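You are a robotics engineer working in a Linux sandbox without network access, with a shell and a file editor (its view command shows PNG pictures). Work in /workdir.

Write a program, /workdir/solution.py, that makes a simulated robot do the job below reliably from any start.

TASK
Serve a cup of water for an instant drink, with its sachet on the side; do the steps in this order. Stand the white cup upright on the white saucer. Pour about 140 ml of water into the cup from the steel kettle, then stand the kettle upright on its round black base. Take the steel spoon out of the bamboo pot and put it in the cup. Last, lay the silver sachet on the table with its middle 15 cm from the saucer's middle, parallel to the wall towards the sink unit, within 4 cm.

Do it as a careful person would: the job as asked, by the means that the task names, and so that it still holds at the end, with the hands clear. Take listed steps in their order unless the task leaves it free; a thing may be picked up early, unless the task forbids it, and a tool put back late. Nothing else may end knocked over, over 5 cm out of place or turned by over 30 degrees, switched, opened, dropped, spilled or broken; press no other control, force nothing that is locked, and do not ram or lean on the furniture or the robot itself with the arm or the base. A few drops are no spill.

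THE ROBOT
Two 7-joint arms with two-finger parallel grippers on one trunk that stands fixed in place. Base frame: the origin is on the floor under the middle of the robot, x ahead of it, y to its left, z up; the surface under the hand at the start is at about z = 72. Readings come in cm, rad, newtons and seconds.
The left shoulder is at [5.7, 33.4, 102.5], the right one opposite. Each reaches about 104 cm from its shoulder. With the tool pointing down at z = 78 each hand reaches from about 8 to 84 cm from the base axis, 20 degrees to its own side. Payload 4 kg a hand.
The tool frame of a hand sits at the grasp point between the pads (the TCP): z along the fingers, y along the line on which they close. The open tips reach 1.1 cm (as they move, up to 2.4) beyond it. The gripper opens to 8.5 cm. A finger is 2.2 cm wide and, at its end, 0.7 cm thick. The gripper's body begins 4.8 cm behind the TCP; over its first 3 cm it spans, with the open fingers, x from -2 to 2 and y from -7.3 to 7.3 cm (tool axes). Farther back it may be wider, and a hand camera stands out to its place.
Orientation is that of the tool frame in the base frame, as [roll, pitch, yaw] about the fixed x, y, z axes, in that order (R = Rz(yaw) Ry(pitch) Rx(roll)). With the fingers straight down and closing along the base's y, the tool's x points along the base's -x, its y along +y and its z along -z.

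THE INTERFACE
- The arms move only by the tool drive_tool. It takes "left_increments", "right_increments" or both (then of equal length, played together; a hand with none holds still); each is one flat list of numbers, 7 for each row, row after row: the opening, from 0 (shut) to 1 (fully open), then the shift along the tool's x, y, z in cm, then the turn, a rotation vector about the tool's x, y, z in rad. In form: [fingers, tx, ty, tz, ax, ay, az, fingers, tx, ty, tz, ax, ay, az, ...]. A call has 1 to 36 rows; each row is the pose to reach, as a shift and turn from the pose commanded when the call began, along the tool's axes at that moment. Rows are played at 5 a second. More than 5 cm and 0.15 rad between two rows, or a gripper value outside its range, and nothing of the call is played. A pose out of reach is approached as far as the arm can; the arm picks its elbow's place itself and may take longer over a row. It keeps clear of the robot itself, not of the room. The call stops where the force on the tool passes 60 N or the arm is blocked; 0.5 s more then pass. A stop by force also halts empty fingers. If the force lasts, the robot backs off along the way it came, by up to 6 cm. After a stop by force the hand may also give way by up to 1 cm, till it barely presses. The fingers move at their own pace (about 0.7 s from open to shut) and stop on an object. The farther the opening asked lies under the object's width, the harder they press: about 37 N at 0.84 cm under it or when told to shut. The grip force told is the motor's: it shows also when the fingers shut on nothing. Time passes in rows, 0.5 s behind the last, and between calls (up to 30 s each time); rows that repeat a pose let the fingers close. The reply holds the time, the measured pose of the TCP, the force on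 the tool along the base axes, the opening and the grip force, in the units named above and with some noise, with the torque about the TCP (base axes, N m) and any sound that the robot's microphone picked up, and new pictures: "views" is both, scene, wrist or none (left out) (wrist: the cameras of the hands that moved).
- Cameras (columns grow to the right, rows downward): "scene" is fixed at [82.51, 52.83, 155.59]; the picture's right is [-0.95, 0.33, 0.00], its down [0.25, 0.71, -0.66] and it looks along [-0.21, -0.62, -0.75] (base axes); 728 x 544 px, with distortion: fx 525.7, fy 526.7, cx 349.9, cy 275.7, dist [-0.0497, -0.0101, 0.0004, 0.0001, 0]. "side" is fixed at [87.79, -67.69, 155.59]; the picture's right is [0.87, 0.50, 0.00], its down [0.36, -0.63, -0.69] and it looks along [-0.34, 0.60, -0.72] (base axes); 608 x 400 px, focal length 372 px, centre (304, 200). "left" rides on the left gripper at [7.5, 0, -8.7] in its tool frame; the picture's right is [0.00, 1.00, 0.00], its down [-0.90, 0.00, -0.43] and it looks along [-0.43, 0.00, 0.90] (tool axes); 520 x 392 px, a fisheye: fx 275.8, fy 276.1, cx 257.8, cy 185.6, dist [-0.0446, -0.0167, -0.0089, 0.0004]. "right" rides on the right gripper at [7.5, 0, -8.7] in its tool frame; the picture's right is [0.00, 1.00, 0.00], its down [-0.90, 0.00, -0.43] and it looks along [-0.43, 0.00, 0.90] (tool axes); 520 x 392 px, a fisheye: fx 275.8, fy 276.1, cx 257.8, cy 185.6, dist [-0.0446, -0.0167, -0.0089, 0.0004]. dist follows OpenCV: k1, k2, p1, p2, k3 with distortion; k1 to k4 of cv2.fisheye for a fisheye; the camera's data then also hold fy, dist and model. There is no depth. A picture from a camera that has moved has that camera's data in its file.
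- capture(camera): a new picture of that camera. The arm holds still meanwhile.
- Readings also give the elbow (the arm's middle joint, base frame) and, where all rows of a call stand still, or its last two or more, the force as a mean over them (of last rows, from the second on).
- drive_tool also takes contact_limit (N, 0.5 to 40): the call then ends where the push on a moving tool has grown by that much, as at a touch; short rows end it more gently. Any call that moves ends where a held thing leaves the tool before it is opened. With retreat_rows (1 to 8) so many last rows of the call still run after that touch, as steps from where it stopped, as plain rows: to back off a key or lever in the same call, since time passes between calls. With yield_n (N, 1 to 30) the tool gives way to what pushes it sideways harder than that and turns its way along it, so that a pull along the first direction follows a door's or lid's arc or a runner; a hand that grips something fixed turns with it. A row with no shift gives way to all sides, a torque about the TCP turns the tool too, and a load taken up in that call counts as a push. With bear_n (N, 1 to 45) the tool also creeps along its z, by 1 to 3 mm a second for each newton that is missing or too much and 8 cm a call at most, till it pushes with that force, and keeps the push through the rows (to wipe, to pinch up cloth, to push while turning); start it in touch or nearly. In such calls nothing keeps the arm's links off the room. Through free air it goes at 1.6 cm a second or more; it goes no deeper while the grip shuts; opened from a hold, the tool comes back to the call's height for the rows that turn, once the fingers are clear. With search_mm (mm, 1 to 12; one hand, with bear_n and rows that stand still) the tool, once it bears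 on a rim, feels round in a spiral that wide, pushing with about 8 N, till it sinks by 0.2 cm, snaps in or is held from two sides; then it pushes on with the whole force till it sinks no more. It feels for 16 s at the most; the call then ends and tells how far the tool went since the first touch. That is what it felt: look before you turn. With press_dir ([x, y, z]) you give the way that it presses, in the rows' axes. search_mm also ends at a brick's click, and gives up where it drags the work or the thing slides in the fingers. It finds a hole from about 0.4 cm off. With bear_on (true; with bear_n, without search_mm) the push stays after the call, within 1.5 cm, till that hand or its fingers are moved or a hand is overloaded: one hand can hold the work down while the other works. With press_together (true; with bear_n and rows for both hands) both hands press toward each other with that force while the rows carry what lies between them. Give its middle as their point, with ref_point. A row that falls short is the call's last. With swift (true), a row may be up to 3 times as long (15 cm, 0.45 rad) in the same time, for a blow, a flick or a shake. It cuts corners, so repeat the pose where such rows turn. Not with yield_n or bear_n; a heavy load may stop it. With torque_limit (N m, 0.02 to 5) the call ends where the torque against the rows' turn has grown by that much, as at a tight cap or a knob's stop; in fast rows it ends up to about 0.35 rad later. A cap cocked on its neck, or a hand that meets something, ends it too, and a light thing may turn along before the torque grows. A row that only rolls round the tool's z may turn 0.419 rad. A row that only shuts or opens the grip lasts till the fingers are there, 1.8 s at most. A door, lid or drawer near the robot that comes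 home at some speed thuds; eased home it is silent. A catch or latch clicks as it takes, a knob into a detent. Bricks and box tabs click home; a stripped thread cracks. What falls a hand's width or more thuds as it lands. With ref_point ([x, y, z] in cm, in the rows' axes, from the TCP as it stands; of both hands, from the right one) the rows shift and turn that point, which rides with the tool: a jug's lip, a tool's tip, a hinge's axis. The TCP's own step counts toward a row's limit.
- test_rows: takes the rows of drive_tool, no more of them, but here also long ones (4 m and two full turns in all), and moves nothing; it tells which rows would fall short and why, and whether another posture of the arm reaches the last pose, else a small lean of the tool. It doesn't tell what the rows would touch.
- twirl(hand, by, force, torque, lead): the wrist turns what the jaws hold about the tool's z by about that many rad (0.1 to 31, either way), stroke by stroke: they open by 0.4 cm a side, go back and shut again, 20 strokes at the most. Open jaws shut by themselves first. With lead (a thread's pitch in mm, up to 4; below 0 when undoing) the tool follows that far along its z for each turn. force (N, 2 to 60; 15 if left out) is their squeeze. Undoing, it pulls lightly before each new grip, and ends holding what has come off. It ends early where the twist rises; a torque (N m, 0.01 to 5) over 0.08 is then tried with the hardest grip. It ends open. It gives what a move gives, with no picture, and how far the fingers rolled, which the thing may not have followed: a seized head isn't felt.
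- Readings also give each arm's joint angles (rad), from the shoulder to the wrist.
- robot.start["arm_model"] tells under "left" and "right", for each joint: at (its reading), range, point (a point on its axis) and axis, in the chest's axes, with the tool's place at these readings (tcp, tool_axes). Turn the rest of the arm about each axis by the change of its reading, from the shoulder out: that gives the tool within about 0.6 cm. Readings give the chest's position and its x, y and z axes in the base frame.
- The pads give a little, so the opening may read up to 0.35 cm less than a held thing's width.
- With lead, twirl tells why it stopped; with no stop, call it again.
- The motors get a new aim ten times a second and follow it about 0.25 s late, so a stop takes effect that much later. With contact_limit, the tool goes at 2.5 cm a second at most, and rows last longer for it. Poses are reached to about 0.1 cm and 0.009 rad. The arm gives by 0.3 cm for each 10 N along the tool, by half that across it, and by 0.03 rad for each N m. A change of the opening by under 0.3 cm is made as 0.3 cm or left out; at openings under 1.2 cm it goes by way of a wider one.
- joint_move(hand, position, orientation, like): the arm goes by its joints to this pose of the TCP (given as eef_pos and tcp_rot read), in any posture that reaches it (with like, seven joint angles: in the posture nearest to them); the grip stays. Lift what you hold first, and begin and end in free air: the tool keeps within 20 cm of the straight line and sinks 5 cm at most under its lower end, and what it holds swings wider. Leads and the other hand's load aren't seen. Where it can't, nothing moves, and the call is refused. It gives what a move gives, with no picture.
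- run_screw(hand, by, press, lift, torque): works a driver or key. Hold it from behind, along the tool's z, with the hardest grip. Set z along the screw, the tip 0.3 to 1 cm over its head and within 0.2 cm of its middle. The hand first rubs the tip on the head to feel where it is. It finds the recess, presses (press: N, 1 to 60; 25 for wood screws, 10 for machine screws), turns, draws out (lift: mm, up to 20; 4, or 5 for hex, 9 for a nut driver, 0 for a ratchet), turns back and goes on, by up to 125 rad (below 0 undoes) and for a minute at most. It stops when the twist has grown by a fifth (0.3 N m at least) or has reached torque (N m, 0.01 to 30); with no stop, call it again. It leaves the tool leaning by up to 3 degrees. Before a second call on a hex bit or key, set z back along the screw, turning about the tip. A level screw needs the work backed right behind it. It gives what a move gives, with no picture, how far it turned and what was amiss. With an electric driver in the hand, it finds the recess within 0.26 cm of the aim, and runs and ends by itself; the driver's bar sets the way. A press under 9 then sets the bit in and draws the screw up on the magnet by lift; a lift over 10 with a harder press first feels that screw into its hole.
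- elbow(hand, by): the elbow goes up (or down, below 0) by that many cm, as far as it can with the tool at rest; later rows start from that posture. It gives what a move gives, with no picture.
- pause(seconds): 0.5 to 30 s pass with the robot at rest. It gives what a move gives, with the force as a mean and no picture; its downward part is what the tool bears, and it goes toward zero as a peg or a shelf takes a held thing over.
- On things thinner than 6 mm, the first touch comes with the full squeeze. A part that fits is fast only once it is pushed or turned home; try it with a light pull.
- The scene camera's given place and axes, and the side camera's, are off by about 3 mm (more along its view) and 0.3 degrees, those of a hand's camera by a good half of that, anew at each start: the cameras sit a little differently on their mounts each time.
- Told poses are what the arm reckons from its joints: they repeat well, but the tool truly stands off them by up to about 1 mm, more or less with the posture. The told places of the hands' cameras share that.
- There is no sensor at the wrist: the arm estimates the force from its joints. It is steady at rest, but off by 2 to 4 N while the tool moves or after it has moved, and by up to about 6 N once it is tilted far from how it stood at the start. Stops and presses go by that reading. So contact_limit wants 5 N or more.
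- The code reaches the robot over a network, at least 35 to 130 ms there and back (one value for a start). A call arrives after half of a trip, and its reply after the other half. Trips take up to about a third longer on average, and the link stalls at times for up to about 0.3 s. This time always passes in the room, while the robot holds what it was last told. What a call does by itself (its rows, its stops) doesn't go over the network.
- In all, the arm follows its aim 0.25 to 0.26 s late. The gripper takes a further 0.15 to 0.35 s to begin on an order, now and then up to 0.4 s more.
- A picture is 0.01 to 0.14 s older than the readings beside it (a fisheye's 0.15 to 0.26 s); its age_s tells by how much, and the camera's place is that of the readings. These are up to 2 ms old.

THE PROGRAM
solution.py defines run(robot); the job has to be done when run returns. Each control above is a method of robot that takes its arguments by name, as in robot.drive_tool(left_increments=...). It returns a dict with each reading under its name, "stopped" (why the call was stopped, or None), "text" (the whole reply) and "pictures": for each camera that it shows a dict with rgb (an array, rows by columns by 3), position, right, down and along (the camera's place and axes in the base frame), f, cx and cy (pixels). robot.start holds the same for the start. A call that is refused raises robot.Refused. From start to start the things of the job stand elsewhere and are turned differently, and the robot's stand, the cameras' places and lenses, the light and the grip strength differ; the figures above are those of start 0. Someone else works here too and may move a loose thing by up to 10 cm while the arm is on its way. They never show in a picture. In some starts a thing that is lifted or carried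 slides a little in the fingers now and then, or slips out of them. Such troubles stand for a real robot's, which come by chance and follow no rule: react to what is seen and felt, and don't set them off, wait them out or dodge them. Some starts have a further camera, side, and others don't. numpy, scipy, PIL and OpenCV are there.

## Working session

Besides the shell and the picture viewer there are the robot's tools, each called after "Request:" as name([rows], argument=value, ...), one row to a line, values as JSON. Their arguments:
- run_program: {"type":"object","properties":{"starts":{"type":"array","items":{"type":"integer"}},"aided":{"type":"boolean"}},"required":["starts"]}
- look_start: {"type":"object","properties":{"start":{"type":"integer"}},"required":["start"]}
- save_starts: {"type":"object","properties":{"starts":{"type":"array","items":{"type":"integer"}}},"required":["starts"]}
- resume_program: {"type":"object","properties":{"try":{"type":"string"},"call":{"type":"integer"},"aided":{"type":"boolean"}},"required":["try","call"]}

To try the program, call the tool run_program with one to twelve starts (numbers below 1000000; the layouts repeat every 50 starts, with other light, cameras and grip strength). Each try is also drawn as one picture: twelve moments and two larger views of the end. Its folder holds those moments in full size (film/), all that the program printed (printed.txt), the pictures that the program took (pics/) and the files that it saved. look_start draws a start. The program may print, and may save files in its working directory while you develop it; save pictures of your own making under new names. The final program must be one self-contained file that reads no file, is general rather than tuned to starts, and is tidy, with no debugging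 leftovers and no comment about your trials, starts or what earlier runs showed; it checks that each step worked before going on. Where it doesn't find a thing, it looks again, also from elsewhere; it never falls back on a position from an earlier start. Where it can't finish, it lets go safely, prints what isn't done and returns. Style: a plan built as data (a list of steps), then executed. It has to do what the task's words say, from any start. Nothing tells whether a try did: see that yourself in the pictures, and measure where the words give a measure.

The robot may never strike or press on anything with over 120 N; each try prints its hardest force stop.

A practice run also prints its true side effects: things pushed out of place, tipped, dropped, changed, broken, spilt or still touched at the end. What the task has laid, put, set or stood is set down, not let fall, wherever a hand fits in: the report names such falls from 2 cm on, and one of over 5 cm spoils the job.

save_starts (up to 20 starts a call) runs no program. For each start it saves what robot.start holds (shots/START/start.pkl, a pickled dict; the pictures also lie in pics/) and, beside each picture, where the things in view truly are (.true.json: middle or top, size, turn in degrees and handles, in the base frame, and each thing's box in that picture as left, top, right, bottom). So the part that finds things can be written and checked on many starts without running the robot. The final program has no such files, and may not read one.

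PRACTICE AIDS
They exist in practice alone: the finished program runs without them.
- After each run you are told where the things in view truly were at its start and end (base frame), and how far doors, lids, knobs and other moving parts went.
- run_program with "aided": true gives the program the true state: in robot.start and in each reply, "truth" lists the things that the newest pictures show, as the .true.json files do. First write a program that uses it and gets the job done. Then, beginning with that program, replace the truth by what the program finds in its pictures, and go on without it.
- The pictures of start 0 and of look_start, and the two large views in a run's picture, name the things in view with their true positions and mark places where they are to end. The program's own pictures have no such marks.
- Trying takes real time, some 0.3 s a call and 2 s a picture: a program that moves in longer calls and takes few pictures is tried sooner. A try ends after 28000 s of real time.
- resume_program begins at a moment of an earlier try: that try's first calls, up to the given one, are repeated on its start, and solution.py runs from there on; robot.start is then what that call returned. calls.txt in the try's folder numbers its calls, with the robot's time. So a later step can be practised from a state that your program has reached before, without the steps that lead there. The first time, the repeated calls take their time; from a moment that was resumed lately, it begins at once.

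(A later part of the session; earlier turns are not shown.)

```bash
cd /workdir; cat src/d_job.py
```

```text
# ---------------------------------------------------------------- the room

# Upright cylinders round each thing: (offset along its x, radius, height). The mug's include the bottles behind it.
SHAPES = {'cup': [(0, 4.9, 6.2), (6.2, 1.4, 5.8)], 'saucer': [(0, 7.5, 1.9)], 'base': [(0, 9.6, 2.0)],
          'kettle': [(0, 8.3, 3), (0, 7.8, 12), (0, 6.8, 22.3), (-7, 1.6, 20.3), (8.5, 1.8, 22.3), (11, 1.8, 22.3),
                     (13.5, 1.7, 19.5)],
          'pot': [(0, 4.3, 10.2)], 'mug': [(0, 4.7, 9.8), (13, 4.5, TALLEST)], 'sachet': [(0, 4.8, 1.3)],
          'leaning spoon': [(5, 2.4, 16)], 'spoon': [(6, 2.8, 1.5), (-6, 2.8, 1.5)],
          'stirring spoon': [(6, 1.5, 8.5), (8.5, 1.5, 10), (11, 1.5, 12)]}


def on_table(place, height=0.0):
    return np.array([place[0], place[1], TABLE + height])


def pose_of(thing):
    return thing.place, turn(thing.heading * UP)


class Room:
    """Where the things are believed to be. Until they are known, the floor lies above the tallest of them."""

    def __init__(self):
        self.things = {}
        self.edge, self.wall, self.floor = 20.0, 90.0, TABLE + TALLEST

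    def posts(self, name):
        place, heading = self.things[name]
        return [(*(place + out * toward(heading))[:2], radius, place[2] + top) for out, radius, top in SHAPES[name]]

    def gap(self, centres, radii, but=()):
        """The least gap from each set of balls to the wall, its shelf and the things not named in but."""
        to_wall = self.wall - centres[..., 0]
        to_shelf = np.maximum(to_wall - SHELF[0], SHELF[1] - centres[..., 2])
        gap = (np.minimum(to_wall, to_shelf) - radii).min(1)
        posts = [post for name in self.things if name not in but for post in self.posts(name)]
        return np.minimum(gap, gap_to(posts, centres, radii)) if posts else gap

    def passage(self, balls, poses, but):
        """What it costs to carry a thing made of these balls through the poses: more the nearer it passes others."""
        fine = [pose for a, b in zip(poses, poses[1:]) for pose in between(a, b, 10)]
        centres = np.array([place + balls[:, :3] @ rot.T for place, rot in fine])
        gap = min(self.gap(centres, balls[:, 3], but).min(), gap_to(STAND, centres, balls[:, 3]).min())
        return 2 * max(0, 3 - gap) ** 2 if gap > -1 else np.inf

    def places(self, step, inset=2):
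        x, y = np.meshgrid(np.arange(self.edge + inset, self.wall - inset, step), np.arange(-55, 60, step))
        return np.c_[x.ravel(), y.ravel(), np.full(x.size, TABLE)]

    def free_places(self, radius, near, but=()):
        """Places in easy reach with about this much room round them, the roomy ones close to near first."""
        places = self.places(5, radius - 2)
        gap = self.gap(places[:, None], np.array([radius]), but)
        cost = np.linalg.norm(places - near, axis=1) + 8 * np.maximum(0, -gap)
        return [places[i] for i in np.argsort(cost) if gap[i] > -4 and places[i, 0] < 73 and abs(places[i, 1]) < 50]

    def hide(self, picture, names):
        """Keep these things from being taken for another one. What lies on the base stays in view."""
        for name in names:
            for x, y, radius, top in self.posts(name):
                foot = top - 3 if 'spoon' in name else self.things[name].place[2]
                picture.hide(np.array([x, y, foot]), radius + 0.3, top - foot, DARK_CUES if name == 'base' else None)


# ---------------------------------------------------------------- holds and views

def pinch(point, lean, flip, opening, beyond):
    """The tool's pose in a thing's frame when it closes along y on the point, with the fingers' ends beyond it.

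    It comes from above with the wrist leant toward x. The camera is on that side, or on the other with flip.
    """
    rot = frame(-UP * np.cos(lean) - toward(0) * np.sin(lean), toward(np.pi * flip))
    return backed((np.array(point, float), rot), fingertip(opening) - beyond)


def above(pose, height=10.0):
    """A pose over this one and a little back along the fingers, so that an outstretched arm can reach it too."""
    return backed(raised(pose, 0.7 * height), 0.3 * height)


def effort(path):
    """What it costs to carry a thing through these poses: a short, low way with little turning is best."""
    return sum(0.04 * np.linalg.norm(b[0] - a[0]) + 0.7 * np.linalg.norm(turn_vector(a[1].T @ b[1]))
               for a, b in zip(path, path[1:]))


def viewing(eye, target, up):
    """The tool's pose when its camera sees the target from eye, clear of the fingers, with up at the picture's top."""
    return compose((eye, frame(target - eye, up) @ turn([0, -0.15, 0])), inverse(CAMERA))


def views_of(target, distance, slants):
    """Ways to a view of the target, labelled with the side that it is seen from; the cheapest from straight above."""
    return [Way(6 * slant, [viewing(target + distance * (UP * np.cos(slant) + toward(side) * np.sin(slant)),
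                                    target, up * toward(side))], side)
            for slant in slants for side in np.arange(0, 360, 30) * DEG for up in (1, -1)]


def with_the_light(views):
    """Prefer the views into the cup that have the room's light, which comes from the robot's left, behind them."""
    return [view._replace(cost=view.cost + 5 * (1 - np.cos(view.label - 105 * DEG))) for view in views]


# The kettle's frame has its origin in the middle of the foot, x toward the handle and z up.
SPOUT, TOE = np.array([-8.3, 0.0, 19.8]), np.array([-8.0, 0.0, 0.0])
KETTLE_MIDDLE, KETTLE_KILOS = np.array([1.5, 0.0, 9.0]), 1.45
LIFTING_REACH, LANDING_REACH = 92.5, 95.3  # from the shoulder; farther out the arm sags under the kettle
SHORT = 5.0
KETTLE_BALLS = np.array([[0, 0, 8.3, 7.9], [0, 0, 15, 7], [-7, 0, 19, 1.8], [10, 0, 19.5, 2.8], [13.5, 0, 14, 2]]
                        + [[*(6.0 * toward(a) + 2.2 * UP), 2.3] for a in np.arange(8) * 45 * DEG])
LANDING_TILT, CARRY_TILT, HANGING, STEEPEST = np.array([7, 15, 53, 86]) * DEG
POUR_HEADINGS = np.arange(130, 271, 10) * DEG
CROOK = np.array([12.15, 0.0, 16.05])
WEDGE, PINCH, HANDLE_WIDTH = 25 * DEG, 97 * DEG, 2.4
ROLLS, ROLL_OPENINGS = np.array([32, 35, 50, 65, 80, 100]) * DEG, [OPEN, 8.0, 6.2, 5.0, 4.2, 3.5]
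PINCH_OPENINGS = [3.2, 2.8, 2.4, 2.0, 1.6, 1.2, 0.0]


def kettle_pose(place, heading, tilt=0.0, point=np.zeros(3)):
    """The kettle's pose with this point of it at place, tipped toward its spout by tilt."""
    rot = turn(heading * UP) @ turn([0, -tilt, 0])
    return place - rot @ point, rot


def handle_hold(roll=WEDGE, opening=OPEN):
    """The tool's pose in the kettle's frame when it comes from the side, one finger's edge at the loop's CROOK.

    At the roll WEDGE the other finger of the wide-open hand is under the handle's lower bend: the weight wedges the
    handle between the two as in a spanner, so no squeeze is needed. At the roll PINCH the pads lie flat on the handle.
    """
    rot = turn([0, -roll, 0]) @ frame([0, -1, 0], toward(0))
    return CROOK + rot @ [-1.1, -opening / 2, 1.9 - fingertip(opening)], rot


def aloft(pose, kettle):
    """The pose high over this one. From the base by the wall the way leads inward too, which spares the shoulder."""
    return pose[0] + [-6 * (kettle.place[2] > TABLE + 1), 0, 11], pose[1]


def lift_path(kettle):
    """The hand's poses from above the table into the wedged hold, and on until the kettle is in the air."""
    standing, hold = pose_of(kettle), handle_hold()
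    loose = np.array([13.4, hold[0][1], 11.6]), handle_hold(45 * DEG)[1]
    tipped = compose(kettle_pose(standing[0] + standing[1] @ TOE, kettle.heading, CARRY_TILT, TOE), hold)
    beside = compose(standing, backed(loose, 6.5))
    return [raised(backed(beside, 3), 14), beside, compose(standing, loose), compose(standing, hold),
            tipped, aloft(tipped, kettle)]


def landing(spot, cost=0.0):
    """The way to set the kettle down at the spot, toe first, and to leave its handle."""
    toe = compose(pose_of(spot), (TOE, np.eye(3)))[0]
    tipped = compose(kettle_pose(toe, spot.heading, LANDING_TILT, TOE), handle_hold())
    return Way(cost, [aloft(tipped, spot), tipped] + lift_path(spot)[3::-1], spot)


def nudges(base, side):
    """Ways to slide the kettle's foot from this side to the base's middle, cradled by the two open fingertips."""
    ways = []
    for lean, flip in ((65 * DEG, 1), (75 * DEG, 1), (35 * DEG, 0), (45 * DEG, 0)):
        touches = [pinch([6.3 + 1.1 * np.cos(lean) + out, 0, 1.9], lean, flip, OPEN, 0) for out in (SHORT + 3, 0, 5)]
        start, home, away = (compose(pose_of(Thing(base, side)), touch) for touch in touches)
        ways.append(Way(0, [raised(backed(start, 4), 5), start, home, away, raised(backed(away, 4), 5)], side))
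    return ways


def pouring(cup, heading, tilt):
    """The kettle's pose at this tilt, with its spout over the cup and its foot clear of the table."""
    early = np.clip((45 * DEG - tilt) / (30 * DEG), 0, 1)
    spout = on_table(cup + (2.5 + 4 * early) * toward(heading), max(10, SPOUT[2] * np.cos(tilt) + 2.5 + 6 * early))
    return kettle_pose(spout, heading, tilt, SPOUT)


def pour_path(cup, heading):
    """The hand's poses from the kettle's arrival at the cup to its steepest tilt."""
    wedged, pinched = handle_hold(), handle_hold(PINCH, HANDLE_WIDTH)
    return ([compose(pouring(cup, heading, tilt), wedged) for tilt in (CARRY_TILT, 30 * DEG, HANGING)]
            + [compose(pouring(cup, heading, tilt), pinched) for tilt in (HANGING, STEEPEST)])


# The spoon's frame has its origin under its middle as it lies hollow side up, and x toward the bowl.
SPOON_BALLS = np.array([[x, 0, 0.7, 0.7] for x in (-8, -4, 0)] + [[6, 0, 0.7, 2]])
SPOON_IN_POT = np.array([1.1, 0, 8.27]), frame([0.848, 0, -0.53], UP)
SPOON_LYING = np.array([0, 0, -0.6]), turn([0, -6 * DEG, 0])  # with the handle's end down on the table
SPOON_IN_CUP = np.array([4.7, 0, 6.4]), frame([-0.574, 0, 0.819], -toward(0))
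SPOON_GRIPS = [(-2.6, 0), (-3.5, -35 * DEG), (-2.6, 35 * DEG)]  # where on the handle, and the lean if it's hemmed in
CUP_BALLS = np.array([[0, 0, 4, 4.8], [6, 0, 4.5, 1.5]])
SACHET_BALLS = np.array([[0, 0, 0.5, 0.5]] + [[x, y, 0.5, 0.5] for x in (-3, 3) for y in (-3.8, 3.8)])
SACHET_WIDTH, SACHET_CORE, DRAG_OPENING = 6.5, 5.4, 1.8  # its soft seams give way as far as the core
LEANS = [(lean * DEG, 0) for lean in (0, 11, 22, 33)] + [(lean * DEG, 1) for lean in (0, 11, 22, 36, 50, 62)]
SAUCER_WELL, BASE_TOP = 0.5, 1.6
CUP_SWING = 0.6  # how far the cup's foot swings toward fingers that pinch its sloping wall


# ---------------------------------------------------------------- the job

WATER = 140  # ml
SACHET_ASIDE = np.array([0.0, -15.0, 0.0])  # along the wall, to the robot's right, where the sink unit is
LOOKOUTS = ([46.0, 22.0, 122.0], [40.0, 12.0, 124.0], [54.0, 30.0, 120.0])


class Job:
    """The actions that the job is made of, and the checks that they worked."""

    def __init__(self, robot):
        self.room, readings = Room(), dict(robot.start)
        self.things = self.room.things
        self.left, self.right = (Hand(robot, name, readings, self.room) for name in ('left', 'right'))
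        self.left.other, self.right.other = self.right, self.left
        self.hold = None  # the right hand's pose in the kettle's frame, while it bears the kettle
        self.stood = self.beside_base = None  # where the kettle was last lifted, and where it last stood on the table
        self.doubted, self.corrected = {}, False

    def use(self, hand):
        """The hand, once the other one is out of its way."""
        hand.other.go_home()
        return hand

    def let_go(self):
        if self.hold:
            self.set_kettle_down(landing(self.stood))
        self.left.let_go()
        self.right.let_go()

    def withdraw(self):
        self.left.go_home()
        self.right.go_home()

    # finding things

    def overview(self, eye):
        """Pictures of the near and the far part of the table from each hand; eye is where the left camera goes."""
        pictures = []
        for hand, side in ((self.left, 1), (self.right, -1)):
            place = np.multiply(eye, [1, side, 1])
            self.use(hand).asked = OPEN
            for slant in (0.1, 0.6):
                hand.begin([Way(0, [viewing(place, place - UP + np.tan(slant) * toward(0), -toward(0))])])
                pictures.append(hand.look())
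        return pictures

    def seek(self, pictures, name):
        for picture in pictures:
            self.room.hide(picture, [other for other in self.things if other != name])
        thing, score = search(pictures, name, self.room.places(1.3))
        if score > 0.45:
            self.things[name] = thing

    def sight(self, picture, name, reach=12, least=0.55):
        """Find the thing near where it is believed to be. Returns how far off that was, or infinity."""
        place = self.things[name].place
        if name != 'saucer':  # which nothing else resembles
            self.room.hide(picture, [other for other, thing in self.things.items() if apart(thing.place, place) > 6])
        thing, score = search([picture], name, around(place, reach, min(1, reach / 2)))
        off = apart(thing.place, place)
        if score < least - 0.1 * (off < 1.5):  # less proof will do just where the thing is expected
            return np.inf
        self.things[name] = thing
        return off

    def close_up(self, hand, name, reach=12):
        """Look at the thing from close above, and if need be from aside. True once it is seen where it should be."""
        height = min(21, max(top for *_, top in SHAPES[name]))
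        for slants in ((0, 0.25, 0.5, 0.75), (0.35, 0.6, 0.85)):
            self.use(hand).asked = OPEN
            hand.begin(views_of(self.things[name].place + height * UP, 24, slants))
            if self.sight(hand.look(), name, reach) < 3:
                return True
        return False

    def measure(self, hand, name):
        """The thing as it stands now. If it isn't where it was, look over the table again, from other places."""
        for eye in (None, *LOOKOUTS[1:]):
            if eye:
                self.seek(self.overview(eye), name)
            if name in self.things and self.close_up(hand, name):
                return self.things[name]
        raise Trouble(f'the {name} is not to be found')

    def doubt(self, name, sign):
        """Begin anew, unless this sign cast doubt on this very place before and the thing was found there again."""
        place = self.things[name].place
        if all(apart(place, doubted) > 0.8 for doubted in self.doubted.setdefault(sign, [])):
            self.doubted[sign].append(place)
            raise Trouble(f'the {name} seems to have moved')

    def confirm(self, hand, name, look=None, least=0.5):
        """A last look before the grip."""
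        if fits([hand.look()], look or name, self.things[name], 0.6) < least:
            self.doubt(name, look or name)

    def survey(self):
< truncated lines 293-522 >
...th_passage(), ([leaving, touching], weight))
        self.set_kettle_down(self.right.choose(with_passage(self.right.aim), burden=([touching], weight),
                                               near=['base', 'sachet']))

    def nudge_kettle(self):
        """Slide the kettle on until it drops over the boss in the base's middle."""
        hand, (place, heading), base = self.right, self.things['kettle'], on_table(self.things['base'].place, BASE_TOP)
        ways = [way._replace(cost=20 * abs(by)) for by in np.arange(-60, 61, 15) * DEG
                for way in nudges(base, heading_of(place - base) + by) if abs(wrap(way.label - heading)) > 50 * DEG]
        _, start, home, away, clear = hand.begin(ways, near=['base'], taken='kettle').poses
        hand.follow([start], 1.5)
        hand.feel(home, 0.3, 20)
        self.things['kettle'] = Thing(base, heading)
        hand.follow([away, clear], 1.5)

    def kettle_to_base(self):
        """Set the kettle on the base. Where that is too far out, set it down a little short and slide it on."""
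        hand, shoulder = self.use(self.right), self.right.chain.points[1]
        if apart(self.things['kettle'].place, self.things['base'].place) < 12:  # it sits askew, and hides the base
            self.corrected = True
            if apart(self.things['kettle'].place, shoulder) > LIFTING_REACH:
                return self.nudge_kettle()
            self.move_kettle([landing(self.beside_base)])
        self.beside_base = self.things['kettle']
        base = on_table(self.measure(hand, 'base').place, BASE_TOP)
        if apart(base, shoulder) < LANDING_REACH:
            return self.move_kettle([landing(Thing(base, heading)) for heading in np.arange(90, 181, 10) * DEG])
        ways = [way for side in np.arange(150, 211, 12) * DEG for way in nudges(base, side)]
        sides = {way.label: cost for cost, way, _ in hand.rank(ways, near=['base'], taken='kettle')[::-1]}
        self.move_kettle([landing(Thing(base + SHORT * toward(side), side - by), cost)
                          for side, cost in sides.items() for by in np.arange(55, 96, 10) * DEG])
        self.nudge_kettle()

    def settle_kettle(self):
        """A kettle that leans may be perched on the boss: then a small push from that side seats it."""
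        if self.kettle_is_on_base() and apart(self.things['kettle'].place, self.things['base'].place) > 1.3:
            self.nudge_kettle()

    def kettle_is_on_base(self):
        """Compare its foot with the base's edge. It can't sit quite true where the cord lies over or under the base."""
        hand, base = self.right, self.things['base'].place
        if apart(self.measure(hand, 'kettle').place, base) > 9:
            return False
        views = views_of(base + 2 * UP, 30, [0.75])  # best from between the kettle's handle and its shadow
        hand.begin([view._replace(cost=5 * abs(view.label - 200 * DEG)) for view in views])
        picture = hand.look()
        self.room.hide(picture, [name for name in self.things if name not in ('kettle', 'base')])
        foot, base = (near_side(picture, look, base) for look in ('foot on the base', 'edge of the base'))
        if foot is None or base is None:
            return False
        self.things['base'] = Thing(base)
        return apart(foot, base) < (3 if self.corrected else 1.8)

    # the spoon

    def spoon_is_in_pot(self):
        self.things['leaning spoon'] = self.measure(self.left, 'pot')
        if not self.close_up(self.left, 'leaning spoon', reach=1.5):
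            del self.things['leaning spoon']
        return 'leaning spoon' in self.things

    def spoon_from_pot(self):
        """The spoon stands bowl up. Take it by the bowl and lay it flat, so that it can be taken by the handle."""
        if not self.spoon_is_in_pot():
            return
        hand, ways = self.left, []
        standing = compose(pose_of(self.things['leaning spoon']), SPOON_IN_POT)
        drawn = standing[0] + 11.5 * UP + 2.5 * toward(self.things['leaning spoon'].heading), standing[1]
        places = self.room.free_places(13, self.things['pot'].place + [-14, 18, 0])[:4]
        for (order, place), heading, lift in product(enumerate(places), np.arange(0, 360, 45) * DEG, (8, 16)):
            lying = Thing(place, heading)
            flat = compose(pose_of(lying), SPOON_LYING)
            path = [standing, drawn, raised(flat, lift), flat]
            cost = 0.2 * order + effort(path) + self.room.passage(SPOON_BALLS, path[1:], ['leaning spoon'])
            for lean, flip in ((30 * DEG, 0), (42 * DEG, 0), (45 * DEG, 1), (60 * DEG, 1)):
                poses = [compose(pose, pinch([6, 0, 1.1], lean, flip, 3.6, 0.9)) for pose in path]
                ways.append(Way(cost + lean, [backed(poses[0], 7)] + poses, lying))
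        way = hand.begin(ways, near=['pot'], taken='leaning spoon', opening=6.5)
        _, take, out, over, put = way.poses
        hand.follow([backed(take, 3)], opening=6.5)
        hand.enclose(take)
        hand.squeeze(0, 2.8, 4.2)
        del self.things['leaning spoon']
        hand.follow([out], 2.5)
        hand.follow([over, raised(put, 2.5)], 3.5, 0.14)
        hand.feel(put, 0.3)
        hand.release(5.5)
        self.things['spoon'] = way.label
        hand.follow([raised(hand.aim, 10)])

    def spoon_to_cup(self):
        hand, ways = self.left, []
        self.things.pop('stirring spoon', None)
        self.cup_is_on_saucer()
        cup, lying = self.things['cup'], pose_of(self.measure(hand, 'spoon'))
        for heading, lift in product(cup.heading + np.arange(45, 316, 30) * DEG, (7, 15)):
            resting = compose(pose_of(Thing(cup.place, heading)), SPOON_IN_CUP)
            path = [lying, raised(lying, lift), raised(resting, 9), resting]
            end = cup.place + 11 * toward(heading)
            cost = effort(path) + self.room.passage(SPOON_BALLS, path[1:3], ['spoon'])
            cost += 0.3 * max(0, self.room.edge + 12 - end[0])
            cost += sum(0.3 * max(0, 20 - apart(end, at)) for at in (self.sachet_place, self.things['sachet'].place))
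            for (along, lean), flip in product(SPOON_GRIPS, (0, 1)):
                hold = pinch([along - 1.1 * np.sign(lean) * np.cos(lean), 0, 1.1 * abs(np.sin(lean))], lean, flip, 1, 0)
                poses = [compose(pose, hold) for pose in path]
                ways.append(Way(cost + 10 * abs(lean), [raised(poses[0], 12)] + poses + [above(poses[-1])], heading))
        way = hand.begin(ways, near=['cup', 'saucer'], taken='spoon', opening=3)
        _, take, high, over, put, clear = way.poses
        hand.follow([raised(take, 7)])
        self.confirm(hand, 'spoon')
        hand.follow([raised(take, 2)], opening=2.6)
        hand.follow([raised(take, 0.8)], 0.6)
        if hand.feel(raised(take, -0.05), 0.15, 15):
            raise Trouble('a finger came down on the spoon')
        hand.squeeze(0, 0.8, 1.6)
        del self.things['spoon']
        hand.follow([high, over, raised(put, 4)], 3.5, 0.14)
        hand.feel(put, 0.4)
        hand.release(2.5)
        self.things['stirring spoon'] = Thing(cup.place, way.label)
        hand.follow([backed(hand.aim, 2), clear], 2)

    def spoon_shows_from_aside(self):
        """Whether its handle is as high as the cup's rim: in one view, a handle on the table may only seem to be."""
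        spoon, first = self.things['stirring spoon'], self.left.look()
        views = views_of(spoon.place + 9 * toward(spoon.heading) + 9 * UP, 24, (0, 0.3, 0.6))
        for across in (toward(spoon.heading + np.pi / 2), toward(spoon.heading - np.pi / 2)):
            aside = [view for view in views if (compose(view.poses[0], CAMERA)[0] - first.eye) @ across > 7]
            if self.left.rank(aside):
                self.left.begin(aside)
                if fits([first, self.left.look()], 'stirring spoon', spoon, 2.4, np.arange(-3.5, 2.6, 0.5)) > 0.45:
                    return True
        return False

    def spoon_is_in_cup(self):
        was_put = 'stirring spoon' in self.things  # or else it slipped out of the fingers on the way
        self.things.setdefault('stirring spoon', self.things['cup'])
        if not (self.close_up(self.left, 'stirring spoon', reach=1) and (was_put or self.spoon_shows_from_aside())):
            del self.things['stirring spoon']
        return 'stirring spoon' in self.things

    # the sachet

    @property
    def sachet_place(self):
        return on_table(self.things['saucer'].place + SACHET_ASIDE)

    @property
    def sachet_hands(self):
        return [self.right, self.left][::1 if self.things['sachet'].place[1] < 5 else -1]

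    def measure_sachet(self):
        return self.measure(self.sachet_hands[0], 'sachet')

    def ways_to_lay(self, sachet, places):
        """Ways to take the sachet by its long sides and lay it at one of the places."""
        ways = []
        for (order, place), by in product(enumerate(places), np.array([0, -45, 45, -90, 90]) * DEG):
            lying = Thing(place, sachet.heading + by)
            paths = [[pose_of(sachet), raised(pose_of(sachet), lift), raised(pose_of(lying), lift), pose_of(lying)]
                     for lift in (5, 18)]
            costs = [self.room.passage(SACHET_BALLS, path[1:], ['sachet', 'base', 'saucer']) for path in paths]
            cost, path = (costs[0], paths[0]) if costs[0] < costs[1] + 1 else (costs[1] + 1, paths[1])
            for side, (lean, flip) in product((-np.pi / 2, np.pi / 2), LEANS):
                hold = pinch([0, 0, 0.15 + 1.1 * np.sin(lean)], lean, flip, SACHET_WIDTH, 0)
                poses = [compose(pose, compose(pose_of(Thing(np.zeros(3), side)), hold)) for pose in path]
                ways.append(Way(cost + 0.3 * order + 2 * lean,
                                [above(poses[0])] + poses + [above(poses[-1])], lying))
        return ways

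    def ways_to_drag(self, sachet, goal):
        """Ways to draw the sachet toward the goal, with the fingertips on top of it."""
        ways = []
        for heading, length in product(np.arange(90, 271, 20) * DEG, (10, 20)):
            drawn = Thing(sachet.place + length * toward(heading), sachet.heading)
            path = between(pose_of(sachet), pose_of(drawn), 3)
            cost = 0.4 * apart(drawn.place, goal) + 0.3 * self.room.passage(SACHET_BALLS, path, ['sachet', 'base'])
            for side, (lean, flip) in product(np.arange(120, 241, 20) * DEG, LEANS[-4:]):
                touch = pinch([0.8 - 1.1 * np.cos(lean), 0, 1 + 1.1 * np.sin(lean)], lean, flip, DRAG_OPENING, 0)
                first, last = (compose(pose_of(Thing(thing.place, side)), touch) for thing in (sachet, drawn))
                ways.append(Way(cost + lean, [above(first), first, last, above(last)], drawn))
        return ways

    def lay_sachet(self, hand, poses):
        _, take, high, over, put, clear = poses
        hand.follow([raised(take, 2)])
        hand.enclose(take)
        hand.squeeze(SACHET_CORE - 0.2, 4.5, 7.5)
        hand.follow([high, over, raised(put, 1.5)], 2.5)
        hand.feel(put, 0.3)
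        hand.release(OPEN)
        hand.follow([clear])

    def drag_sachet(self, hand, poses):
        _, first, last, clear = poses
        hand.follow([raised(first, 1.6)], 1, opening=DRAG_OPENING)
        hand.feel(raised(first, -0.3), 0.15, 5)
        hand.drive(hand.rows([(hand.aim[0] + last[0] - first[0], last[1])], 0.6, 0.1)[:36],
                   bear_n=6, press_dir=(-UP @ last[1]).tolist())
        hand.aim = hand.pose
        hand.follow([raised(hand.aim, 3), clear])

    def move_sachet(self, places):
        """Lay the sachet at one of the places. If neither hand can take it where it lies, drag it nearer instead."""
        sachet = self.things['sachet']
        for ways, move, room in (
                (self.ways_to_lay(sachet, places), self.lay_sachet, dict(taken='sachet')),
                (self.ways_to_drag(sachet, places[0]), self.drag_sachet,
                 dict(taken='sachet', near=['base'], opening=DRAG_OPENING))):
            for hand in self.sachet_hands:
                if self.use(hand).rank(ways, **room):
                    way = hand.begin(ways, **room)
                    hand.follow([above(way.poses[1], 6)], opening=OPEN)
                    self.confirm(hand, 'sachet')
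                    move(hand, way.poses)
                    self.things['sachet'] = way.label
                    return
        raise Trouble('the sachet is out of reach')

    def clear_base(self):
        """A sachet on or by the base could not be reached once the kettle stands there: move it aside first."""
        if not self.base_is_clear():
            places = self.room.free_places(12, self.things['sachet'].place + [-20, 12, 0], ['sachet'])
            taken = [(self.things['base'].place, 30), (self.sachet_place, 12), (self.things['kettle'].place, 24)]
            self.move_sachet([place for place in places if all(apart(place, at) > room for at, room in taken)][:6:2])

    def base_is_clear(self):
        return apart(self.measure_sachet().place, self.things['base'].place) > 25

    def sachet_to_place(self):
        self.measure_sachet()
        self.move_sachet([self.sachet_place])

    def sachet_is_in_place(self):
        return apart(self.measure_sachet().place, self.sachet_place) < 2


# ---------------------------------------------------------------- the plan

Step = namedtuple('Step', 'aim actions check tries')

PLAN = [
    Step('find the things', [Job.survey], Job.all_is_found, 2),
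    Step('make room at the kettle\'s base', [Job.clear_base], Job.base_is_clear, 6),
    Step('stand the cup on the saucer', [Job.cup_to_saucer], Job.cup_is_on_saucer, 4),
    Step('pour the water into the cup', [Job.turn_kettle, Job.pour], Job.cup_is_filled, 4),
    Step('stand the kettle on its base', [Job.kettle_to_base, Job.settle_kettle], Job.kettle_is_on_base, 4),
    Step('put the spoon in the cup', [Job.spoon_from_pot, Job.spoon_to_cup], Job.spoon_is_in_cup, 10),
    Step('lay the sachet beside the saucer', [Job.sachet_to_place], Job.sachet_is_in_place, 6),
]


def carry_out(job, step):
    """Try the step until its check passes. After trouble the hands let go, and the next try starts from a new look."""
    for _ in range(step.tries):
        try:
            for action in step.actions:
                action(job)
        except Trouble as trouble:
            print(f'Trouble while trying to {step.aim}: {trouble}.')
            job.let_go()
        try:
            if step.check(job):
                return True
        except Trouble as trouble:
            print(f'Could not check the step "{step.aim}": {trouble}.')
    return False


def run(robot):
    job, left = Job(robot), list(PLAN)
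    try:
        while left and carry_out(job, left[0]):
            left.pop(0)
        job.withdraw()
    except Trouble as trouble:
        print(f'Stopped: {trouble}.')
    print('Not done: ' + '; '.join(step.aim for step in left) + '.' if left else 'The cup is served.')
```

```bash
cd /workdir; sed -n 290,525p src/d_job.py
```

```text
            self.doubt(name, look or name)

    def survey(self):
        pictures = self.overview(LOOKOUTS[0])
        self.room.edge, self.room.wall = table_span(pictures)
        for name in ('mug', 'saucer', 'cup', 'kettle', 'base', 'pot', 'sachet'):
            self.seek(pictures, name)
        self.measure(self.right, 'kettle')
        self.room.floor = TABLE
        for name in ('saucer', 'cup', 'base', 'sachet'):
            if name not in self.things:
                self.measure(self.right if name == 'base' else self.left, name)
        self.room.wall = max(self.room.wall, self.things['base'].place[0] + 9.5)
        self.spoon_is_in_pot()

    def all_is_found(self):
        return {'saucer', 'cup', 'kettle', 'base', 'pot', 'leaning spoon', 'sachet'} <= set(self.things)

    # the cup

    def find_rim(self, picture):
        """Place the cup by its rim, which shows against the saucer too; False if that isn't in the picture."""
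        place, heading = self.things['cup']
        rim, score = search([picture], 'rim', around(place, 4, 0.25))
        if score < 0.27:
            return False
        self.things['cup'] = Thing(rim.place, heading)
        return True

    def looks_into_cup(self):
        """Pictures that show the cup's rim, from one slant after the other."""
        for slant in (0.72, 0.5, 0.85):
            self.use(self.left).asked = OPEN
            self.left.begin(with_the_light(views_of(self.things['cup'].place + 4 * UP, 24, [slant])))
            picture = self.left.look()
            if self.find_rim(picture):
                yield picture

    def cup_is_at_saucer(self):
        """Look at the saucer, and at the cup if that was put there."""
        saucer = self.measure(self.left, 'saucer')
        return (apart(self.things['cup'].place, saucer.place) < 12
                and (self.find_rim(self.left.look()) or any(self.looks_into_cup())))

    def cup_to_saucer(self):
        hand = self.left
        if not self.cup_is_at_saucer():
            self.things['cup'] = Thing(on_table(self.things['cup'].place), self.things['cup'].heading)
            self.measure(hand, 'cup')
        cup, saucer, ways, low = self.things['cup'], self.things['saucer'], [], ['cup', 'saucer', 'sachet']
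        for lift in (3, 18):
            there = pose_of(Thing(on_table(saucer.place, SAUCER_WELL), cup.heading))
            path = [pose_of(cup), raised(pose_of(cup), lift), raised(there, lift), raised(there, 6), there]
            cost = 0.1 * lift + self.room.passage(CUP_BALLS, path[1:], low)
            for side, flip in product(np.arange(70, 291, 27.5) * DEG, (0, 1)):
                hold = compose(pose_of(Thing(np.zeros(3), side + np.pi / 2)), pinch([0, -4.45, 6], 0, flip, 0.7, 2.1))
                poses = [compose(pose, hold) for pose in [raised(path[0], 12)] + path]
                ways.append(Way(cost, poses, toward(cup.heading + side)))
        way = hand.begin(ways, near=low, opening=3.5)
        _, take, high, over, lookout, put = way.poses
        hand.follow([raised(take, 4)], 2, opening=3.5)
        hand.enclose(take)
        self.confirm(hand, 'cup', 'inside of the cup', least=0.3)
        hand.squeeze(0, 0.3, 1.4)
        hand.follow([high, over, lookout], 2.5)
        picture = hand.look()
        picture.hide(on_table(saucer.place, SAUCER_WELL + 6), 5.2, 6.2)  # the cup in the hand
        if not 1.5 < self.sight(picture, 'saucer', least=0.42) < np.inf:
            self.things['saucer'] = saucer
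        put = put[0] + self.things['saucer'].place - saucer.place - CUP_SWING * way.label, put[1]
        hand.follow([raised(put, 3), raised(put, 1.8)], 2)
        hand.feel(raised(put, -1), 0.3)
        if hand.aim[0][2] > put[0][2] + 0.85:
            self.doubt('saucer', 'early touch')
        hand.release(3)
        self.things['cup'] = Thing(on_table(self.things['saucer'].place, SAUCER_WELL), cup.heading)
        hand.follow([raised(hand.aim, 3), raised(hand.aim, 12)], 2)

    def cup_is_on_saucer(self):
        return self.cup_is_at_saucer() and apart(self.things['cup'].place, self.things['saucer'].place) < 1.3

    # the kettle

    def turn_kettle(self):
        """Turn the kettle where it stands, by the top of its handle, until the right hand can take it from the side."""
        hand = self.use(self.right)
        place, now = self.measure(hand, 'kettle')
        pivot, cup = place - 1.5 * toward(now), self.things['cup'].place

        def turned(by):
            return Thing(pivot + 1.5 * toward(now + by), now + by)

        goals = list(np.arange(120, 241, 10) * DEG) + [now] * int(abs(wrap(now - np.pi)) < 65 * DEG)
        ways = [Way(1.2 * abs(wrap(goal - 185 * DEG)) + 1.5 * (goal != now) + 0.3 * abs(wrap(goal - now)),
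                    lift_path(turned(wrap(goal - now))) + pour_path(cup, heading), wrap(goal - now))
                for goal in goals for heading in POUR_HEADINGS[1::2]]
        ranked = hand.rank(ways, taken='kettle')
        if not ranked:
            raise Trouble('the kettle is out of reach')
        if not ranked[0][1].label:
            return
        ways = []
        for order, by in enumerate(list(dict.fromkeys(way.label for _, way, _ in ranked if way.label))[:3]):
            for lean in np.array([-20, -10, 0, 12]) * DEG:
                for flip in (0, 1):
                    hold = pinch([10.3, 0, 19.7], lean, flip, 3.3, 2.2)
                    arc = [compose(pose_of(turned(part)), hold) for part in np.linspace(0, by, 13)]
                    ways.append(Way(order + abs(lean), [backed(arc[0], 11)] + arc + [backed(arc[-1], 11)], by))
        way = hand.begin(ways, taken='kettle')
        hand.follow([backed(way.poses[1], 6)])
        self.confirm(hand, 'kettle', 'switch')
        hand.follow([backed(way.poses[1], 4)], opening=6.5)
        hand.enclose(way.poses[1])
        hand.squeeze(0, 2.4, 4)
        hand.follow(way.poses[2:-1], 2, 0.08)
        hand.release(6.5)
        hand.follow(way.poses[-1:])
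        self.things['kettle'] = turned(way.label)

    def bear(self, rows):
        """Play rows with the kettle in the hand. It rests loosely there, which the robot may take for a loss."""
        while rows:
            stopped = self.right.drive(rows[:36])
            if stopped and 'left the tool' not in stopped:
                raise Trouble(f'right hand: {stopped}')
            row = int(stopped.split('row ')[1].split()[0]) if stopped else 36
            rows = rows[min(row, max(1, len(rows) - 1)) if stopped else 36:]

    def carry(self, poses, shift, angle):
        """Move the kettle through its poses in the present hold."""
        self.bear(self.right.rows([compose(pose, self.hold) for pose in poses], shift, angle))

    def change_hold(self, kettle, to_pinch):
        """Roll the hand about the finger that the balanced kettle hangs on, from the wedge to the pinch or back."""
        rolls = np.linspace(WEDGE, PINCH, 22)
        openings = np.interp(rolls, ROLLS, ROLL_OPENINGS)
        holds = [(handle_hold(roll, opening), opening) for roll, opening in zip(rolls, openings)]
        holds += [(handle_hold(PINCH, max(opening, HANDLE_WIDTH)), opening) for opening in PINCH_OPENINGS]
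        holds = holds if to_pinch else holds[::-1]
        self.bear([(compose(kettle, hold), opening) for hold, opening in holds])
        self.hold = holds[-1][0]

    def lift_kettle(self, onward, burden=None):
        """Wedge the handle and lift the kettle, in a posture from which the arm can follow one of the ways onward."""
        hand = self.right
        self.stood = self.measure(hand, 'kettle')
        ways = [Way(way.cost, lift_path(self.stood) + way.poses) for way in onward]
        way = hand.begin(ways, burden=burden, near=['base'], taken='kettle')
        beside, inside, seated, tipped, lifted = way.poses[1:6]
        hand.enclose(beside)
        hand.enclose(inside)
        self.confirm(hand, 'kettle', 'handle')
        unloaded, self.hold = hand.read('force')[2], handle_hold()
        self.bear(hand.rows([seated], 1, 0.04))
        self.bear(hand.rows([tipped], 0.7, 0.03))
        self.bear(hand.rows([lifted], 1.5, 0.03))
        del self.things['kettle']
        if unloaded - hand.read('force')[2] < 5:
            raise Trouble('the kettle did not come up with the hand')

    def set_kettle_down(self, way):
        hand = self.right
        over, tipped, seated, inside, beside, clear = way.poses
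        self.bear(hand.rows([over], 2.5, 0.06))
        self.bear(hand.rows([tipped], 1.2, 0.03))
        self.bear(hand.rows([seated], 0.7, 0.03))
        self.things['kettle'], self.hold = way.label, None
        self.bear(hand.rows([inside, beside], 1, 0.04))
        hand.follow([clear])

    def watch_cup(self, heading):
        """Bring the left camera to where it sees into the cup, beside the kettle."""
        cup, to_kettle = self.things['cup'].place, inverse(self.hold)
        self.right.load = np.c_[KETTLE_BALLS[:, :3] @ to_kettle[1].T + to_kettle[0], KETTLE_BALLS[:, 3]]
        views = [Way(abs(abs(side - heading) - 110 * DEG),
                     [viewing(cup + 16 * toward(side) + 22 * UP, cup + 4 * UP, UP)], side)
                 for side in heading + np.r_[-170:-69:20, 70:171:20] * DEG]
        try:
            self.left.begin(with_the_light(views))
        finally:
            self.right.load = np.zeros((0, 4))

    def fill(self, tilt_to):
        """Tip the kettle little by little until the camera sees enough water in the cup."""
        aimed_at, picture = self.things['cup'].place, self.left.look()
        if not self.find_rim(picture) or apart(self.things['cup'].place, aimed_at) > 1.5:
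            raise Trouble('the cup is not under the spout')
        cup = self.things['cup'].place
        tilt, water = HANGING, water_in(picture, cup)
        while water < WATER - 12 and tilt < STEEPEST:
            tilt += DEG * (0.35 if water else 0.8)
            tilt_to(tilt)
            water = max(water, water_in(self.left.look(), cup))

    def pour(self):
        hand, cup = self.right, self.things['cup'].place
        self.lift_kettle([Way(0, pour_path(cup, heading)) for heading in POUR_HEADINGS[1::2]])
        tilts, lifted = [CARRY_TILT, 30 * DEG, 45 * DEG, HANGING], compose(hand.aim, inverse(self.hold))
        ways = [Way(0.5 * abs(heading - 200 * DEG) + self.room.passage(
                    KETTLE_BALLS, [lifted] + [pouring(cup, heading, tilt) for tilt in tilts + [STEEPEST]],
                    ['cup', 'saucer', 'sachet']), pour_path(cup, heading), heading) for heading in POUR_HEADINGS]
        heading = hand.choose(ways, near=['cup', 'saucer']).label

        def tilt_to(*angles, pace=0.04):
            self.carry([pouring(cup, heading, angle) for angle in angles], 2, pace)

        tilt_to(*tilts[:2], pace=0.06)
        self.watch_cup(heading)
        tilt_to(*tilts[2:])
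        self.change_hold(pouring(cup, heading, HANGING), True)
        try:
            self.fill(tilt_to)
        finally:
            tilt_to(HANGING)
            self.change_hold(pouring(cup, heading, HANGING), False)
            tilt_to(*tilts[2::-1], pace=0.05)
            self.left.go_home()
        self.set_kettle_down(landing(self.stood))

    def cup_is_filled(self):
        return any(water_in(picture, self.things['cup'].place) > WATER - 25 for picture in self.looks_into_cup())

    def move_kettle(self, landings):
        to_kettle = inverse(handle_hold())
        weight = np.r_[to_kettle[0] + to_kettle[1] @ KETTLE_MIDDLE, KETTLE_KILOS]
        leaving, touching = 4, -5  # the poses in which its toe leaves the ground and touches it

        def with_passage(*before):
            return [way._replace(cost=way.cost + self.room.passage(
                KETTLE_BALLS, [compose(pose, to_kettle) for pose in (*before, *way.poses[:2])],
                ['kettle', 'base', 'saucer', 'sachet'])) for way in landings]

        self.lift_kettle(with_passage(), ([leaving, touching], weight))
        self.set_kettle_down(self.right.choose(with_passage(self.right.aim), burden=([touching], weight),
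                                               near=['base', 'sachet']))
```

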